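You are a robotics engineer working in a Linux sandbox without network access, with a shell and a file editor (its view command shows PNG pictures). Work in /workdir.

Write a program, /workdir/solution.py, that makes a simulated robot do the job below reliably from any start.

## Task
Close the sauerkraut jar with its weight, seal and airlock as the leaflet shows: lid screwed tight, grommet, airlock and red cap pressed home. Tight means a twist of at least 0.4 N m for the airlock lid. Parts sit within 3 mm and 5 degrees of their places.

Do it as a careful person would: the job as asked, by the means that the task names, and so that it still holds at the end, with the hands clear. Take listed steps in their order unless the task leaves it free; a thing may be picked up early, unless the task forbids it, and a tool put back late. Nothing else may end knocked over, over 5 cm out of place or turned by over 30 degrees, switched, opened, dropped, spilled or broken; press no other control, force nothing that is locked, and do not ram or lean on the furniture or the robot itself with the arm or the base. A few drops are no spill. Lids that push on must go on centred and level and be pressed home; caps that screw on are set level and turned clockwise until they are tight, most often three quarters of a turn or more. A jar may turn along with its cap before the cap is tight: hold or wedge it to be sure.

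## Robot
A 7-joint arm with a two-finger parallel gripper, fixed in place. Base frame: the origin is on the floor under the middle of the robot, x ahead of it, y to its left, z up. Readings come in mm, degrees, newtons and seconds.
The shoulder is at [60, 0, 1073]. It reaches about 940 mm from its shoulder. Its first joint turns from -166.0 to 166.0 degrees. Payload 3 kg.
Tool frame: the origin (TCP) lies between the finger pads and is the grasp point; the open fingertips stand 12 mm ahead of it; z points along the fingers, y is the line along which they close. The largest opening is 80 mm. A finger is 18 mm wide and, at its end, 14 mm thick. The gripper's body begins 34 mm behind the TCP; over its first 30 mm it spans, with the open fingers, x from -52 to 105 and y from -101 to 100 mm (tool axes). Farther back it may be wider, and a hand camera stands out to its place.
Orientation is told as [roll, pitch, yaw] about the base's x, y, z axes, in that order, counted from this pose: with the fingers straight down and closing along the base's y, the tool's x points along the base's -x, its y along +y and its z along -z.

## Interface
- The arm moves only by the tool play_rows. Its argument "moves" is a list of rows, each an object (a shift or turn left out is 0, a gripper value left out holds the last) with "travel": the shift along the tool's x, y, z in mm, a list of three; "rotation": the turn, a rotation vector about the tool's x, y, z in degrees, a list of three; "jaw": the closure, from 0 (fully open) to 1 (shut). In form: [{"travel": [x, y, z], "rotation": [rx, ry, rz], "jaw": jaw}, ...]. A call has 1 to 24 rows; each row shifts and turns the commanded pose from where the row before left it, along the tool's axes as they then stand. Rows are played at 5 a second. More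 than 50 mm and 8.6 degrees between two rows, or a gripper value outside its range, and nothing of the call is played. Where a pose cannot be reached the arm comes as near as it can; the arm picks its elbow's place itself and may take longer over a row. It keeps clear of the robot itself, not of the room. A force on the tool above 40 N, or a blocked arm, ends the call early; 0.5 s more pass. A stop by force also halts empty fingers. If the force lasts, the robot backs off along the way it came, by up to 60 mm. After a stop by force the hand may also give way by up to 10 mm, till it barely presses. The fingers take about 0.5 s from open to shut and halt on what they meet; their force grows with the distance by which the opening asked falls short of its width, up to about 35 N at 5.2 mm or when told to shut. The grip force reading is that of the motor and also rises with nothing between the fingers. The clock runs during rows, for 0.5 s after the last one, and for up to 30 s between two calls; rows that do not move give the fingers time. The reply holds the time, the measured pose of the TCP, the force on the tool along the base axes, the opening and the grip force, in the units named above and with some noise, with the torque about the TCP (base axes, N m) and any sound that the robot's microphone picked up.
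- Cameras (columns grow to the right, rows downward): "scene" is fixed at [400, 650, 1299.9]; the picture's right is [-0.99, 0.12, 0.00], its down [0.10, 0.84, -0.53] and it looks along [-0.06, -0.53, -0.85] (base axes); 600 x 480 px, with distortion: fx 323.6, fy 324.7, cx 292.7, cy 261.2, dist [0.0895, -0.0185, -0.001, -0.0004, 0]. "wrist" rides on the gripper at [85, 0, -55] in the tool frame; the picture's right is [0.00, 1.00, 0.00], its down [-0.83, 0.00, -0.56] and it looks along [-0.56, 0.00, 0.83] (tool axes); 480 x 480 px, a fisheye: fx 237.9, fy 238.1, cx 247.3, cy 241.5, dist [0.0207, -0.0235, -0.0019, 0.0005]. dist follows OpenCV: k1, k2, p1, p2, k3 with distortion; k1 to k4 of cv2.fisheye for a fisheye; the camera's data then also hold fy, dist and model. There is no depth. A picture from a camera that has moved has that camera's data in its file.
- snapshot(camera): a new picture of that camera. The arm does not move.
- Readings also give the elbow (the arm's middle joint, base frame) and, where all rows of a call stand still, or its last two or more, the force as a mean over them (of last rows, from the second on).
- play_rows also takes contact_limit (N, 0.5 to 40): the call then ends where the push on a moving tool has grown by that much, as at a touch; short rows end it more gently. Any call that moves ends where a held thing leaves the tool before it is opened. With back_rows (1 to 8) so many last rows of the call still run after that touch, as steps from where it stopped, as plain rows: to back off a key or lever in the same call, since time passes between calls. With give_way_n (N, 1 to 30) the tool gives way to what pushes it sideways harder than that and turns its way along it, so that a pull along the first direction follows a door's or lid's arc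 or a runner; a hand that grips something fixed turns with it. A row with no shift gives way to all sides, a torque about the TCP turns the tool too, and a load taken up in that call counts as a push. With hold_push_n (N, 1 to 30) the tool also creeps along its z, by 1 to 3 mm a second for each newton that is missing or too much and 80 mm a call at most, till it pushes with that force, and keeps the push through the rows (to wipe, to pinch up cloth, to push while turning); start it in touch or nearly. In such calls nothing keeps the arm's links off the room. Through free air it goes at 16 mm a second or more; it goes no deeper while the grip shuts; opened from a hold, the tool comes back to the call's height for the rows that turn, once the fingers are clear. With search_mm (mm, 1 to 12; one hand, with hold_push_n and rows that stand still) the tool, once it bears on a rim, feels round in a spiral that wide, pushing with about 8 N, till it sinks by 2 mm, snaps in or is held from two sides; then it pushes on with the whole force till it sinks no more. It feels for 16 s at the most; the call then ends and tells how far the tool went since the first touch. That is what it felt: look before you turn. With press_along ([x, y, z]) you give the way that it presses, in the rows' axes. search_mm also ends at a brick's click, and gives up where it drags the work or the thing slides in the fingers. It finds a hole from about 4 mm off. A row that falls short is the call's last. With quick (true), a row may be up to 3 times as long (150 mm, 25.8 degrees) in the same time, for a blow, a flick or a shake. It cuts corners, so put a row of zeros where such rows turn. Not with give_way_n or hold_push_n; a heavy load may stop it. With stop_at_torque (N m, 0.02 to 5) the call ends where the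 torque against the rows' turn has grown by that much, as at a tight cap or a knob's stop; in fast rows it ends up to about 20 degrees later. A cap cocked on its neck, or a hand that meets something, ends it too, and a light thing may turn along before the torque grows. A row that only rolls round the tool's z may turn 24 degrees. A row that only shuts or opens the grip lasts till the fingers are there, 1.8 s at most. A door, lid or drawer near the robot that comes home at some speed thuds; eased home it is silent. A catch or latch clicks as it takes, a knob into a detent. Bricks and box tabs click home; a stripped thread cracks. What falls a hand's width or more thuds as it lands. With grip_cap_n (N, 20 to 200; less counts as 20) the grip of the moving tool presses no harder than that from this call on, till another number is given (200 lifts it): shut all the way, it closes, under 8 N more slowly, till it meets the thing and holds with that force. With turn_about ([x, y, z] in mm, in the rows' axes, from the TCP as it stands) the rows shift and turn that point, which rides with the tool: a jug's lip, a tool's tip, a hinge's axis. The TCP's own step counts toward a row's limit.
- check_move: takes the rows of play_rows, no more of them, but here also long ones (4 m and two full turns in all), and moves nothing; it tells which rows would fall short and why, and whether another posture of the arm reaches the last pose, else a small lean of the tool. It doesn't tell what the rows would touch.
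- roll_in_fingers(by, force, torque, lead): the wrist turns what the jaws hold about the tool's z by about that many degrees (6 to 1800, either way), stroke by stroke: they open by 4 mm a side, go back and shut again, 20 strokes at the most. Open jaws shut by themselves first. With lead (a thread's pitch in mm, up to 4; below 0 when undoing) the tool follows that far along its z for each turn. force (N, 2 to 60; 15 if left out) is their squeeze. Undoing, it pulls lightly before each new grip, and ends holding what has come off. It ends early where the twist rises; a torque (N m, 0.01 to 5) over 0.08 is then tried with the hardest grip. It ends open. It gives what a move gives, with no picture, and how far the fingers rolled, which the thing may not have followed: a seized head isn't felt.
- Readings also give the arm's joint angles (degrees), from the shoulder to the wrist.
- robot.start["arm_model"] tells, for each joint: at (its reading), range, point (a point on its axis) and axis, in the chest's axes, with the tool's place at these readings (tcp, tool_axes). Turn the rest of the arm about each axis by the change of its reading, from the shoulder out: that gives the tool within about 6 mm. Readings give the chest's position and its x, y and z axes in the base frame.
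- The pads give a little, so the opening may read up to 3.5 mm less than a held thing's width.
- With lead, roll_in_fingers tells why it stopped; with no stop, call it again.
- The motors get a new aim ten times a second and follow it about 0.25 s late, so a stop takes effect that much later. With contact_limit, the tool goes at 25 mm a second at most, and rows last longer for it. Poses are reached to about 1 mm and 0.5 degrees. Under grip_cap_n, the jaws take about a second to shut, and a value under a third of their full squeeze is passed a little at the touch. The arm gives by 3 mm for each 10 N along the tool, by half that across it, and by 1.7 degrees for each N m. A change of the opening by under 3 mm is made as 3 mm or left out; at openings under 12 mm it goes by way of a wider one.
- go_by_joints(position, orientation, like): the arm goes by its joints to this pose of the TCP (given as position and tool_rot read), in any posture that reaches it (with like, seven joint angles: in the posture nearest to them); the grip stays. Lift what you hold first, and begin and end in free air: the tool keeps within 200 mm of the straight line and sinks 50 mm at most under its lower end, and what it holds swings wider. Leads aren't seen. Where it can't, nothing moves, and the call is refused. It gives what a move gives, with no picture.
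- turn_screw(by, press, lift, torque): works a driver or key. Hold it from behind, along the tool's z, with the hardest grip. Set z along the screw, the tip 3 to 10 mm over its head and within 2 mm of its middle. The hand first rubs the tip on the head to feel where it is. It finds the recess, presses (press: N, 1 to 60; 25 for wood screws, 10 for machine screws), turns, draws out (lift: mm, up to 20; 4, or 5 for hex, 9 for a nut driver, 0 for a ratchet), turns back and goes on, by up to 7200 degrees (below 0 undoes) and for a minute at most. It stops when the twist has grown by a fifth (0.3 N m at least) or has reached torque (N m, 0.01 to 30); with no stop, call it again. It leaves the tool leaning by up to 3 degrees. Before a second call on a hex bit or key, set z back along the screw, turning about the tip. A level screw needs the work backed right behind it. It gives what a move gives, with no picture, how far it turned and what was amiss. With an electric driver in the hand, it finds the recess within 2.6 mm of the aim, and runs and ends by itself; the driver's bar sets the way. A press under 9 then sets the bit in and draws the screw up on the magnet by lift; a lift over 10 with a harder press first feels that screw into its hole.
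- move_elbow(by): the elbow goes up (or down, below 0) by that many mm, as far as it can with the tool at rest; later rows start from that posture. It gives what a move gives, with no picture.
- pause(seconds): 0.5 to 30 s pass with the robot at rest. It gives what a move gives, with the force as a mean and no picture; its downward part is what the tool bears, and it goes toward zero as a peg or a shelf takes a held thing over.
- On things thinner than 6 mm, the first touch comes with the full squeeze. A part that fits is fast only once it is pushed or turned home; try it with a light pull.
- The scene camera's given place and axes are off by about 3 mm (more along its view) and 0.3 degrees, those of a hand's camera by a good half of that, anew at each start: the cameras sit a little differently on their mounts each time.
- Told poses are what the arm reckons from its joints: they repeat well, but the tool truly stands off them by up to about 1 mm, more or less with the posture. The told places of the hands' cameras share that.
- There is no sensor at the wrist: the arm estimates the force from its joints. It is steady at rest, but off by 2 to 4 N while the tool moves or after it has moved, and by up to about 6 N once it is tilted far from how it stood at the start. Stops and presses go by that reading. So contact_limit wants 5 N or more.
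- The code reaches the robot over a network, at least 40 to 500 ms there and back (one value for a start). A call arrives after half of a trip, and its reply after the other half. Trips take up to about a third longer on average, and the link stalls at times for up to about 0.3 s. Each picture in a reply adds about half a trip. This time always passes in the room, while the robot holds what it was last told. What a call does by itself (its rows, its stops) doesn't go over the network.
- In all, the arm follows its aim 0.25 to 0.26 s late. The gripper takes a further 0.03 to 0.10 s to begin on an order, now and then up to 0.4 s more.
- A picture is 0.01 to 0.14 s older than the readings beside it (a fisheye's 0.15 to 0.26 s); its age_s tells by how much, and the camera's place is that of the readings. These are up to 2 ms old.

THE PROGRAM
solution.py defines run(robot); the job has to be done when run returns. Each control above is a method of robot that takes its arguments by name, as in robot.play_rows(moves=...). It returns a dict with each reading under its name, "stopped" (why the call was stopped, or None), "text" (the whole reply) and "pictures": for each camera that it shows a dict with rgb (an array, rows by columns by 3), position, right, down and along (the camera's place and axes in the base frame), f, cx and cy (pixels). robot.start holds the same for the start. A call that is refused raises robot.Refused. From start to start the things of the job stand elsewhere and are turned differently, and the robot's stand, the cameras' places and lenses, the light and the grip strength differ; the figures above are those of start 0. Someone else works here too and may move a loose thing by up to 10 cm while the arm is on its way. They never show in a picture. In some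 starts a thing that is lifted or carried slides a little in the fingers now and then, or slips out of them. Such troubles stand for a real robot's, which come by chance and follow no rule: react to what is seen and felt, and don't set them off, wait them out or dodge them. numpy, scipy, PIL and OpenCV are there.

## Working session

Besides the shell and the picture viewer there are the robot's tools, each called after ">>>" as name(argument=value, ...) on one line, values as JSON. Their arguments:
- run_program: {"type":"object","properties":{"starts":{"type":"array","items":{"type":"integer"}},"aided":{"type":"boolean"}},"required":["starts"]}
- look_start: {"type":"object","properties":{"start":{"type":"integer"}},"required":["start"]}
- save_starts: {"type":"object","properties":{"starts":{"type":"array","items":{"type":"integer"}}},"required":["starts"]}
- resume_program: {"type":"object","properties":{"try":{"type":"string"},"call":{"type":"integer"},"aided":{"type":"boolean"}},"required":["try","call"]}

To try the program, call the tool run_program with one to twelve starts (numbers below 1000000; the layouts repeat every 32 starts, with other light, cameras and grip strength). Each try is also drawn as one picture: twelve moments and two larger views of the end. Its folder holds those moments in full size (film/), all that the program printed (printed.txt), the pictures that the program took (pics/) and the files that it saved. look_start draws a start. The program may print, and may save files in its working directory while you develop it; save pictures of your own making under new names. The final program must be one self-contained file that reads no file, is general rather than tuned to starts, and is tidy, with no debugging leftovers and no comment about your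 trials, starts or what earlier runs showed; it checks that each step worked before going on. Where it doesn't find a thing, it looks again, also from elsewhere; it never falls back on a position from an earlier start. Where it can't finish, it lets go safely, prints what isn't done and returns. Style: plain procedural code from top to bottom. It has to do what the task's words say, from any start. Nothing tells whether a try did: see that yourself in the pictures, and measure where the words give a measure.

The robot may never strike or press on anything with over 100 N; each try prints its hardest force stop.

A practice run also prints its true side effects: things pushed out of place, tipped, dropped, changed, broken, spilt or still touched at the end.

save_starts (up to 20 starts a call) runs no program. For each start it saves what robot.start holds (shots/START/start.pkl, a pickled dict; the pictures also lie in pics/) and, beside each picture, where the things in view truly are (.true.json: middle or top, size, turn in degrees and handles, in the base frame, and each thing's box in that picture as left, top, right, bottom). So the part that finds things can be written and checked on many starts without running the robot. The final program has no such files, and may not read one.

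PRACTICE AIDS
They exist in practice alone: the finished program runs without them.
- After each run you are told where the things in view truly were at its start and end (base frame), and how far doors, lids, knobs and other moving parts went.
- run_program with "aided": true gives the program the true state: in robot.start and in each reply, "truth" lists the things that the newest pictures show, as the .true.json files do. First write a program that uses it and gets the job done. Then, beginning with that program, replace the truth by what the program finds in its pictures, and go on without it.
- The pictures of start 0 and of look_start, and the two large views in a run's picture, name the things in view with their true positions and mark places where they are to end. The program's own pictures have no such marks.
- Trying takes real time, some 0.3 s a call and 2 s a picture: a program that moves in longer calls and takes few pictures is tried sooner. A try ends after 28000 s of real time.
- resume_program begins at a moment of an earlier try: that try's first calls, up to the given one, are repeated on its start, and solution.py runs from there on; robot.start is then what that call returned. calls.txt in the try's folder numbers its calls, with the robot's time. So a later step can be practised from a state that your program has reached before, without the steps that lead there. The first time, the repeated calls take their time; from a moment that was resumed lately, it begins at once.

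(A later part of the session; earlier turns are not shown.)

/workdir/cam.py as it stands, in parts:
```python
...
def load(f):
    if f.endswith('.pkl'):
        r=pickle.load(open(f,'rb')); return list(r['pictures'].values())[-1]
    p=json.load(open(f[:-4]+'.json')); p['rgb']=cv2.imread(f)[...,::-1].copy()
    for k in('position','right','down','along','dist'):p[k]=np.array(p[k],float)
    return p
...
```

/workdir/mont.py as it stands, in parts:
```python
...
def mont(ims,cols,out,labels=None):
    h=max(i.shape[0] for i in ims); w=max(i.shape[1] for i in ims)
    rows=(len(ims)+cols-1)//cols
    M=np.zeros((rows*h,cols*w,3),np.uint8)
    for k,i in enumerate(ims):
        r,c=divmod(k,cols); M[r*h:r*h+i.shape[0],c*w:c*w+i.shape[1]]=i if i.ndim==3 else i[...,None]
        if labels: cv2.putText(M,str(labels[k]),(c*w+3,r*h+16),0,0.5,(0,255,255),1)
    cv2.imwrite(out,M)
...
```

```bash
cd /workdir && ls && cat p1_base.py && cat p2_plan.py
```

```text
cam.py
dev.py
dev0.py
kin0.py
lib0.py
mont.py
p1_base.py
p2_plan.py
pics
runs
shots
solution.py
start0
tmp
"""Close the sauerkraut jar: weight, seal, lid, grommet, airlock body, float, cap.

Lengths are in mm, angles in degrees, forces in N; positions are in the base frame.
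"""
from types import SimpleNamespace

import cv2
import numpy as np
from scipy.optimize import least_squares
from scipy.spatial.transform import Rotation

TABLE = 740.0
TRAVEL = 1100.0
UP = np.array([0.0, 0.0, 1.0])
TOOL_DOWN = np.diag([-1.0, 1.0, -1.0])

now = SimpleNamespace(robot=None, reply=None)
arm = SimpleNamespace()
room = SimpleNamespace(parts={}, jar=None, jar_yaw=0.0, stack=[], maps=[])


class Trouble(Exception):
    """A step went wrong in a way that another attempt may put right."""


# ---------------------------------------------------------------- geometry

def unit(v):
    return v / np.linalg.norm(v, axis=-1, keepdims=True)


def turn(axis, degrees):
    return Rotation.from_rotvec(np.radians(degrees) * np.asarray(axis, float)).as_matrix()


def heading(degrees):
    return turn(UP, degrees)[:, 0]


def azimuth(v):
    return np.degrees(np.arctan2(v[1], v[0]))


def angle_between(a, b):
    return np.degrees(np.arccos(np.clip(a @ b, -1, 1)))


def least_turn(a, b):
    """The smallest rotation that takes direction a to direction b."""
    return Rotation.align_vectors([b], [a])[0].as_matrix()


def tool_axes(yaw, lean=0.0):
    """Fingers down, camera looking toward yaw; a positive lean points the fingers that way too."""
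    return turn(UP, yaw) @ turn([0, 1, 0], -lean) @ TOOL_DOWN


# ---------------------------------------------------------------- moving

def act(call, **arguments):
    now.reply = getattr(now.robot, call)(**arguments)
    return now.reply


def tool_pose():
    told = Rotation.from_euler("xyz", now.reply["tool_rot"], degrees=True).as_matrix()
    return np.array(now.reply["position"], float), told @ TOOL_DOWN


def move(goal, axes=None, step=40.0, **limits):
    """Go straight to a pose. Returns why the arm stopped early, or None."""
    place, old = tool_pose()
    spin = Rotation.from_matrix(old.T @ (old if axes is None else axes)).as_rotvec(degrees=True)
    count = int(np.ceil(max(1, np.linalg.norm(goal - place) / step, np.linalg.norm(spin) / 8)))
    rows = []
    for k in range(count):
        row_axes = old @ Rotation.from_rotvec(spin * k / count, degrees=True).as_matrix()
        rows.append({"travel": (row_axes.T @ (goal - place) / count).tolist(),
                     "rotation": (spin / count).tolist()})
    for k in range(0, count, 24):
        if act("play_rows", moves=rows[k:k + 24], **limits)["stopped"]:
            return now.reply["stopped"]
    return None


def rise(height, **limits):
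    return move(tool_pose()[0] + height * UP, **limits)


def set_jaws(opening, **limits):
    act("play_rows", moves=[{"jaw": float(np.clip(1 - opening / 80, 0, 1))}], **limits)
    return now.reply["opening"]


# ---------------------------------------------------------------- the arm's model

def learn_arm(start):
    """Keep the joint axes, and cover the arm's links with balls that include a safety margin."""
    model, chest = start["arm_model"], np.array(start["chest position"])
    arm.at = np.array(model["at"])
    arm.low, arm.high = np.array(model["range"]).T
    arm.points, arm.axes = np.array(model["point"]) + chest, unit(np.array(model["axis"]))
    arm.tcp, arm.tool = np.array(model["tcp"]) + chest, np.array(model["tool_axes"]).T
    elbow, wrist, flange = arm.points[[3, 4, 6]]
    forearm, hinge, spindle = arm.axes[4:]
    out = unit(np.cross(spindle, np.cross(flange - wrist, spindle)))
    balls = [(3, elbow + 50 * side * arm.axes[3], 60) for side in (-1, 1)]
    balls += [(4, wrist - back * forearm + side * hinge, radius) for back, side, radius in (
        (310, 0, 60), (250, 0, 58), (200, 20, 54), (160, 55, 42), (115, 80, 36), (60, 85, 42),
        (0, 80, 52), (0, 40, 52))]
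    balls += [(5, wrist + far * out + down * spindle, 49) for far, down in (
        (0, 0), (45, 0), (88, -30), (88, 15), (88, 55))]
    arm.balls = [(link, centre, radius + 10) for link, centre, radius in balls]


def hand_balls(opening):
    """Rows of x, y, z, radius in the tool frame, margins included; the fingers come first."""
    balls = [(x, side * (opening / 2 + out), z, radius) for side in (-1, 1) for x, out, z, radius in (
        (-3, 7, 5, 7), (3, 7, 5, 7), (0, 8, -8, 10), (0, 14, -24, 14))]
    balls += [(0, y, -54, 25) for y in range(-81, 82, 27)]
    balls += [(0, y, -76, 36) for y in range(-70, 71, 35)]
    balls += [(-40, y, z, 17) for y in (-14, 14) for z in (-54, -80)]
    balls += [(93, 0, -65, 29), (55, 0, -88, 17), (0, 0, -120, 52), (0, -62, -122, 36), (0, 70, -112, 30)]
    return np.array(balls, float)


def forward(joints):
    """Tool poses, and each link's motion since the start, for rows of joint angles."""
    axes, shift, links = np.tile(np.eye(3), (len(joints), 1, 1)), np.zeros((len(joints), 3)), []
    for j in range(7):
        step = turn(arm.axes[j], joints[:, j, None] - arm.at[j])
        shift = shift + np.einsum("nij,nj->ni", axes, arm.points[j] - step @ arm.points[j])
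        axes = axes @ step
        links.append((axes, shift))
    return axes @ arm.tcp + shift, axes @ arm.tool, links


def inverse(places, axes, joints, rounds):
    """The nearest joint angles that give these poses, and the errors that remain."""
    for _ in range(rounds):
        at, facing, links = forward(joints)
        error = np.hstack([places - at, 200 * Rotation.from_matrix(axes @ facing.swapaxes(1, 2)).as_rotvec()])
        jacobian = np.zeros((len(joints), 6, 7))
        for j, (link_axes, shift) in enumerate(links):
            line = link_axes @ arm.axes[j]
            jacobian[:, :3, j] = np.cross(line, at - link_axes @ arm.points[j] - shift)
            jacobian[:, 3:, j] = 200 * line
        pull = np.linalg.solve(jacobian @ jacobian.swapaxes(1, 2) + 100 * np.eye(6), error[..., None])
        change = np.degrees(jacobian.swapaxes(1, 2) @ pull)[..., 0]
        change /= np.maximum(1, abs(change).max(axis=1, keepdims=True) / 25)
        joints = np.clip(joints + change, arm.low + 3, arm.high - 3)
    return joints, np.linalg.norm(error, axis=1)


# ---------------------------------------------------------------- keeping clear

def solid(foot, axes, low, high, radius, half=(0.0, 0.0)):
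    """A cylinder, or with half sizes a box with round corners, along the third of its axes."""
    return foot, axes, low, high, radius, np.array(half)


def solids_of(name, foot, axis):
    return [solid(foot, least_turn(UP, axis), low, high, radius) for radius, low, high in SHAPES[name]]


def obstacles(without=None):
    solids = [piece for name, part in room.parts.items() if name != without
              for piece in solids_of(name, part.foot, part.axis)]
    if room.jar is not None:
        axes = turn(UP, room.jar_yaw)
        solids += [solid(room.jar, axes, 0, 8, 0, (71, 84)), solid(room.jar, axes, 0, 41, 0, (62, 62)),
                   solid(room.jar, axes, 0, 150, 26, (19, 19)), solid(room.jar, axes, 0, RIM, 43)]
    return solids


def gaps(points, solids):
    """Distances from points to the table, to these solids and to all that is on the map."""
    gap = points[..., 2] - TABLE
    for foot, axes, low, high, radius, half in solids:
        local = (points - foot) @ axes
        aside = np.hypot(*np.moveaxis(np.maximum(abs(local[..., :2]) - half, 0), -1, 0)) - radius
        beyond = np.maximum(low - local[..., 2], local[..., 2] - high)
        gap = np.minimum(gap, np.hypot(np.maximum(aside, 0), np.maximum(beyond, 0)))
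    for distances, height in room.maps:
        cell = np.clip((points[..., :2] - MAP_CORNER) / MAP_CELL, 0, MAP_SIZE - 1).astype(int)
        above = np.maximum(points[..., 2] - TABLE - height, 0)
        gap = np.minimum(gap, np.hypot(distances[cell[..., 1], cell[..., 0]], above))
    return gap


def hand_gap(places, axes, balls, solids):
    """The least room that the hand has at each pose. The fingers need less of it than the rest."""
    points = places[:, None] + balls[:, :3] @ axes.swapaxes(1, 2)
    gap = gaps(points, solids) - balls[:, 3]
    fingers = gaps(points[:, :8] + 1.5 * UP, solids) - balls[:8, 3]
    return np.minimum(gap[:, 8:].min(axis=1), np.where(fingers < 0, fingers, 12 + 4 * fingers).min(axis=1))


def arm_gap(joints, balls, solids):
    places, axes, links = forward(joints)
    points = np.stack([links[link][0] @ centre + links[link][1] for link, centre, _ in arm.balls], axis=1)
    gap = gaps(points, solids) - [radius for _, _, radius in arm.balls]
    return np.minimum(gap.min(axis=1), hand_gap(places, axes, balls, solids))


def follow(joints, places, axes, balls, solids, steps):
    """Try straight moves on the model: the joints at their ends, and the least room on the way."""
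    first, facing, _ = forward(joints)
    spin = Rotation.from_matrix(axes @ facing.swapaxes(1, 2)).as_rotvec()
    least = np.full(len(joints), np.inf)
    for share in np.arange(1, steps + 1) / steps:
        before = joints
        joints, error = inverse(first + share * (places - first),
                                Rotation.from_rotvec(share * spin).as_matrix() @ facing, joints, 4)
        failed = (error > 2) | (abs(joints - before).max(axis=1) > 35) | (joints[:, 3] < 28)
        least = np.minimum(least, np.where(failed, -100, arm_gap(joints, balls, solids)))
    return joints, least


def overhead(places, axes):
    """Places at travelling height over these, drawn in toward the shoulder as far as the reach needs."""
    high = np.column_stack([places[:, :2], np.maximum(places[:, 2], TRAVEL)])
    wrist = high - 207 * axes[:, :, 2] - arm.points[0]
    flat = np.linalg.norm(wrist[:, :2], axis=1)
    most = np.sqrt(np.maximum(765 ** 2 - wrist[:, 2] ** 2, 1))
    high[:, :2] -= unit(wrist[:, :2]) * np.maximum(flat - most, 0)[:, None]
    return high


def plan(poses, balls, solids, hover, most=70):
    """Routes from overhead down to poses given as (place, axes, cost), the best route first.

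    Each pose is tried from the present posture, and from postures with the elbow swung aside.
    """
    places, axes, costs = (np.array(column) for column in zip(*poses))
    room_left = hand_gap(places, axes, balls, solids)
    order = np.argsort(costs + 30 * np.exp(-np.maximum(room_left, 0) / 10))
    order = order[room_left[order] > 0][:most]
    if not len(order):
        return []
    present = np.array(now.reply["joint angles"])
    high = overhead(places[order], axes[order])
    direct, direct_gap = follow(np.tile(present, (len(order), 1)), high, axes[order], balls, solids, 14)
    swings = np.repeat([0, -35, 35, -70, 70], len(order))
    index = np.tile(order, 5)
    bearing = azimuth((places[index] - arm.points[0]).T)
    roll = (bearing - azimuth(axes[index, :, 1].T) + 90 + 225) % 360 - 225
    seeds = np.column_stack([bearing - 0.6 * swings, 0 * swings + 35, swings, 0 * swings + 90,
                             -0.6 * swings, 0 * swings + 55, roll])
    swung, error = inverse(np.tile(high, (5, 1)), axes[index], seeds, 25)
    swung_gap = np.where(error < 2, np.inf, -100)
    for share in np.linspace(0.1, 1, 8):
        swung_gap = np.minimum(swung_gap, arm_gap(present + share * (swung - present), balls, solids))
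    index = np.concatenate([order, index])
    top, least = np.vstack([direct, swung]), np.concatenate([direct_gap, swung_gap])
    by_joints = np.arange(len(top)) >= len(order)
    joints, gap = follow(top, places[index] + hover * UP, axes[index], balls, solids, 8)
    joints, last_gap = follow(joints, places[index], axes[index], balls, solids, 3)
    least = np.minimum(least, np.minimum(gap, last_gap))
    slack = np.minimum(joints - arm.low, arm.high - joints).min(axis=1)
    total = (costs[index] + 30 * np.exp(-np.maximum(least, 0) / 10) + 20 * np.exp(-slack / 10) + 4 * by_joints
             + 15 * np.exp(-(joints[:, 3] - 28) / 12) + 0.01 * abs(top - present).sum(axis=1))
    return [SimpleNamespace(choice=index[k], place=places[index[k]], axes=axes[index[k]], cost=total[k],
                            posture=top[k] if by_joints[k] else None, hover=hover, gap=least[k], joints=joints[k])
            for k in np.argsort(total) if least[k] > 0]


def go_overhead():
    place, axes = tool_pose()
    if place[2] < TRAVEL - 5:
        if place[2] < TABLE + 100:
            rise(50, step=25)
        move(overhead(tool_pose()[0][None], axes[None])[0])


def take_route(routes):
    """Travel to the hovering place of the first of these routes that the arm accepts."""
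    for route in routes[:8]:
        high = overhead(route.place[None], route.axes[None])[0]
        if route.posture is None:
            stopped = move(high, route.axes)
        else:
            angles = Rotation.from_matrix(route.axes @ TOOL_DOWN).as_euler("xyz", degrees=True)
            try:
                stopped = act("go_by_joints", position=high.tolist(), orientation=angles.tolist(),
                              like=route.posture.tolist())["stopped"]
            except now.robot.Refused:
                continue
        stopped = stopped or move(route.place + route.hover * UP, route.axes)
        if stopped:
            raise Trouble(stopped)
        if np.linalg.norm(tool_pose()[0] - route.place - route.hover * UP) > 4:
            raise Trouble("the arm fell short")
        return route
    raise Trouble("there is no clear way")
```

```bash
cd /workdir && cat dev0.py && cat dev.py && cat cam.py && cat mont.py && ls runs
```

```text
import pickle,time
np.set_printoptions(precision=1,suppress=True,linewidth=200)
RIM=176.
SHAPES={'weight':[(35,0,12),(10.5,12,36)],'seal':[(36,0,10),(41.5,10,13)],'lid':[(46.5,0,20),(24.5,20,37)],
 'grommet':[(7,0,10),(12,10,19)],'body':[(4.5,0,22),(17,22,84)],'float':[(11,0,50)],'cap':[(20,0,13)]}
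def truth():
    return {t['name'].split()[-1]:t for t in now.reply.get('truth',[])}
def snap(name=None):
    r=now.robot.snapshot(camera='wrist');r['reply']={k:v for k,v in now.reply.items() if k!='pictures'}
    if name: pickle.dump(r,open(name+'.pkl','wb'))
    return r
def tell(tag,part=None):
    if now.reply["stopped"]:tag+=" S"
    r=now.reply
    t=[(x['centre'],x['tilt'],x['yaw']) for x in r.get('truth',[]) if part and x['name'].endswith(part)]
    extra={k:v for k,v in r.items() if not k.startswith("stopped") and k not in('stopped','text','truth','pictures','clock','position','tool_rot','ft_force','torque','opening','finger_force','joint angles','elbow','chest position','chest axes','mean force',"joints allow a turn about the tool's z of")}
    print(tag,r['clock'],r['position'],'F',r['ft_force'],'T',r['torque'],'open',r['opening'],r['finger_force'],t,extra or '')
GRIP={'weight':(36,21),'seal':(20.5,8),'lid':(34,49),'grommet':(23,24),'float':(51,22),'cap':(13.5,40)}
def dpick(name):
    part=room.parts[name];h,w=GRIP[name];poses=[];op=min(80,w+24)
    for lean in(0,15,-15,30,-30):
        for yaw in range(0,360,15):
            R=tool_axes(yaw,lean);tip=12*np.cos(np.radians(lean))+9*abs(np.sin(np.radians(lean)))
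            p=part.foot+(h-12+tip)*UP
            if name=='seal':p=p+37*R[:,1]
            poses.append((p,R,abs(lean)))
    go_overhead();t=time.time();routes=plan(poses,hand_balls(op),obstacles(name)+room.stack,50)
    r=take_route(routes);print('plan',name,round(time.time()-t,1),len(routes),r.cost,r.gap,r.posture,r.joints,now.reply['joint angles'],now.reply['tool_rot'])
    set_jaws(op);snap(name+'_hover');move(r.place,r.axes,step=15);tell('down',name);set_jaws(0);tell('shut',name)
    p,R=tool_pose();held=(R.T@(part.foot-p),R.T@part.axis);del room.parts[name]
    rise(40,step=10);snap(name+'_held');tell('lift',name)
    return held
def dbring(name,held,foot,hover=15):
    base=least_turn(held[1],UP)@np.eye(3) if False else None
    _,R=tool_pose();R=least_turn(R@held[1],UP)@R
    poses=[(foot-turn(UP,y)@R@held[0],turn(UP,y)@R,0) for y in range(0,360,15)]
    go_overhead();routes=plan(poses,hand_balls(now.reply['opening']),obstacles()+room.stack,hover)
    r=take_route(routes);print('bring',name,len(routes),r.cost,r.gap,r.posture,now.reply['tool_rot']);snap(name+'_over');tell('over',name)
    return r
def setup26(robot):
    now.robot,now.reply=robot,robot.start;learn_arm(robot.start)
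    room.jar=np.array([595.,50,740])
    for n,c in dict(weight=(440,160),seal=(754,223),lid=(549,-131),grommet=(731,-46),float=(658,210),cap=(627,373)).items():
        room.parts[n]=SimpleNamespace(foot=np.array([*c,740.]),axis=UP)
    a=-heading(63);room.parts['body']=SimpleNamespace(foot=np.array([704,-206,757.])-42*a,axis=a)
_act=act
def act(call,**a):
    r=_act(call,**a)
    if r['stopped']:print('   STOP',call,r['clock'],r['position'],r['opening'],r['stopped'][:150])
    for l in r['text'].split('\n'):
        if 'sound' in l or 'hear' in l or 'microph' in l: print('   SOUND',l)
    return r
def run(robot):
    now.robot,now.reply=robot,robot.start;learn_arm(robot.start);T={}
    def shot(n):
        r=snap(n);T.update({t['name'].split()[-1]:t for t in r['truth']})
    S=arm.points[0]*[1,1,0];az=[-30,10,50,90]
    if azimuth(tool_pose()[0]-S)>30:az=az[::-1]
    for k,a in enumerate(az):
        move(S+480*heading(a)+1150*UP,tool_axes(a));shot(f'sw{k}')
    J=np.array(T['jar']['centre'])*[1,1,0];a=azimuth(J-S)
    for k,d in enumerate((-22,22)):
        move(S+700*heading(a+d)+1100*UP,tool_axes(a+d+60*np.sign(-d)));shot(f's{k}')
    move(J+1100*UP,tool_axes(a-90))
    for k,d in enumerate((-90,0,90,180)):
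        move(J+975*UP,tool_axes(a+d));shot(f'j{k}')
    move(J+1000*UP+85*heading(a+90),tool_axes(a+90));shot('jt')
    pickle.dump((T,robot.start),open('T.pkl','wb'))
import numpy as np, cv2, pickle, json
def load(f):
    if f.endswith('.pkl'):
        r=pickle.load(open(f,'rb')); return list(r['pictures'].values())[-1]
    p=json.load(open(f[:-4]+'.json')); p['rgb']=cv2.imread(f)[...,::-1].copy()
    for k in('position','right','down','along','dist'):p[k]=np.array(p[k],float)
    return p
def project(pic,P):
    d=np.asarray(P,float)-pic['position']
    x,y,z=d@pic['right'],d@pic['down'],d@pic['along'];k=pic['dist']
    if pic['model']=='fisheye':
        r=np.maximum(np.hypot(x,y),1e-9);t=np.arctan2(r,z);t2=t*t
        s=t*(1+t2*(k[0]+t2*(k[1]+t2*(k[2]+t2*k[3]))))/r;u,v=x*s,y*s
    else:
        x,y=x/z,y/z;r2=x*x+y*y;s=1+r2*(k[0]+r2*(k[1]+r2*k[4]))
        u=x*s+2*k[2]*x*y+k[3]*(r2+2*x*x);v=y*s+k[2]*(r2+2*y*y)+2*k[3]*x*y
    return np.stack([pic['cx']+pic['f']*u,pic['cy']+pic['fy']*v],-1)
def plane(pic,c,ex,ey,w,h,res):
    a,b=np.meshgrid((np.arange(int(w/res))+.5)*res-w/2,(np.arange(int(h/res))+.5)*res-h/2)
    uv=project(pic,np.array(c)+a[...,None]*np.array(ex)+b[...,None]*np.array(ey)).astype(np.float32)
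    return cv2.remap(pic['rgb'],uv[...,0],uv[...,1],cv2.INTER_CUBIC)[...,::-1]
def aimed(p,c,w,n=520):
    c=np.array(c,float);d=c-p['position'];D=np.linalg.norm(d);d/=D
    ex=np.cross(d,[0,0,1]);ex/=np.linalg.norm(ex);ey=np.cross(d,ex)
    im=plane(p,c,ex,ey,w,w,w/n).copy()
    def to(P):
        v=np.asarray(P,float)-p['position'];k=D/(v@d)*n/w
        return np.stack([v@ex*k+n/2-.5,v@ey*k+n/2-.5],-1)
    return im,to
def ringpts(c,r,h,axis=(0,0,1),half=0,n=72):
    a=np.array(axis,float);u=np.cross(a,[0,1,0] if abs(a[2])>.9 else [0,0,1]);u/=np.linalg.norm(u);v=np.cross(a,u)
    t=(np.arange(n)+.5)*2*np.pi/n
    return np.array(c,float)+h*a+(r*np.cos(t)+half*np.sign(np.cos(t)))[:,None]*u+(r*np.sin(t)+half*np.sign(np.sin(t)))[:,None]*v
def draw(im,uv,col=(0,255,0)):
    cv2.polylines(im,[(uv*16).astype(np.int32)],True,col,1,cv2.LINE_AA,4)
import sys,cv2,numpy as np
def mont(ims,cols,out,labels=None):
    h=max(i.shape[0] for i in ims); w=max(i.shape[1] for i in ims)
    rows=(len(ims)+cols-1)//cols
    M=np.zeros((rows*h,cols*w,3),np.uint8)
    for k,i in enumerate(ims):
        r,c=divmod(k,cols); M[r*h:r*h+i.shape[0],c*w:c*w+i.shape[1]]=i if i.ndim==3 else i[...,None]
        if labels: cv2.putText(M,str(labels[k]),(c*w+3,r*h+16),0,0.5,(0,255,255),1)
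    cv2.imwrite(out,M)
if __name__=='__main__':
    mont([cv2.imread(f) for f in sys.argv[3:]],int(sys.argv[2]),sys.argv[1],[f.split('/')[-1][:-4] for f in sys.argv[3:]])
002_start1
004_start0
005_start26
006_start26
007_start26
008_start26
008_start58
009_start26
010_start26
011_start26
012_start26
013_start26
014_start26
015_start100
015_start101
015_start102
015_start103
015_start104
015_start105
015_start106
015_start107
015_start108
015_start109
015_start110
015_start111
```

```bash
cd /workdir && cat > show.py <<'E'
import sys
from cam import *
from mont import mont
d=sys.argv[1];names=sys.argv[2].split(',')
mont([load(f'{d}/{n}.pkl')['rgb'][...,::-1] for n in names],int(sys.argv[3]),'tmp/a.png',names)
E
python show.py runs/015_start100 sw0,sw1,sw2,sw3,s0,s1,j0,j1,jt 3; python -c "
import pickle
T,s=pickle.load(open('runs/015_start100/T.pkl','rb'))
for k,t in T.items():print(k,{a:b for a,b in t.items() if a!='box'})
print(s.keys())
print({k:v for k,v in s['pictures']['wrist'].items() if k!='rgb'})
"
```

```text
weight {'name': 'glass pickling weight', 'centre': [791.0, 273.0, 758.0], 'size': [70.0, 70.0, 36.0], 'yaw': 126.0, 'tilt': 0, 'foot_top_z': [740.0, 776.0]}
seal {'name': 'jar seal', 'centre': [576.0, 377.0, 746.0], 'size': [83.0, 83.0, 13.0], 'yaw': -45.0, 'tilt': 0, 'foot_top_z': [740.0, 753.0]}
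float {'name': 'airlock float', 'centre': [821.0, 143.0, 765.0], 'size': [22.0, 22.0, 50.0], 'yaw': -149.0, 'tilt': 0, 'foot_top_z': [740.0, 790.0]}
lid {'name': 'airlock lid', 'centre': [546.0, -247.0, 758.0], 'size': [93.0, 93.0, 37.0], 'yaw': 34.0, 'tilt': 0, 'foot_top_z': [740.0, 777.0]}
grommet {'name': 'rubber grommet', 'centre': [708.0, 67.0, 749.0], 'size': [24.0, 23.0, 19.0], 'yaw': 125.0, 'tilt': 0, 'foot_top_z': [740.0, 759.0]}
body {'name': 'airlock body', 'centre': [696.0, -389.0, 757.0], 'size': [34.0, 34.0, 84.0], 'yaw': 164.0, 'tilt': 90, 'foot_top_z': [740.0, 774.0]}
cap {'name': 'airlock cap', 'centre': [719.0, -105.0, 746.0], 'size': [40.0, 40.0, 13.0], 'yaw': -48.0, 'tilt': 0, 'foot_top_z': [740.0, 753.0]}
jar {'name': 'sauerkraut jar', 'centre': [595.0, 0.0, 832.0], 'size': [88.0, 88.0, 168.0], 'yaw': -90.0, 'tilt': 0, 'foot_top_z': [748.0, 916.0]}
block {'name': 'drying block', 'centre': [795.0, -160.0, 752.0], 'size': [110.0, 56.0, 24.0], 'yaw': -90.0, 'tilt': 0, 'foot_top_z': [740.0, 764.0]}
leaflet {'name': 'airlock leaflet', 'centre': [970.0, 161.0, 873.0], 'size': [420.0, 193.0, 265.0], 'yaw': -87.0, 'tilt': 0, 'foot_top_z': [740.0, 1005.0]}
dict_keys(['stopped', 'text', 'clock', 'position', 'tool_rot', 'ft_force', 'torque', 'opening', 'finger_force', 'joint angles', 'elbow', 'chest position', 'chest axes', 'truth', 'pictures', 'arm_model'])
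{'position': array([ 228.7,  297.8, 1183.3]), 'right': array([ 1.e-04,  1.e+00, -5.e-04]), 'down': array([8.281e-01, 2.000e-04, 5.606e-01]), 'along': array([ 5.606e-01, -4.000e-04, -8.281e-01]), 'f': 237.9, 'cx': 247.3, 'cy': 241.5, 'fy': 238.1, 'dist': array([ 0.0207, -0.0235, -0.0019,  0.0005]), 'model': 'fisheye', 'age_s': 0.21}
```

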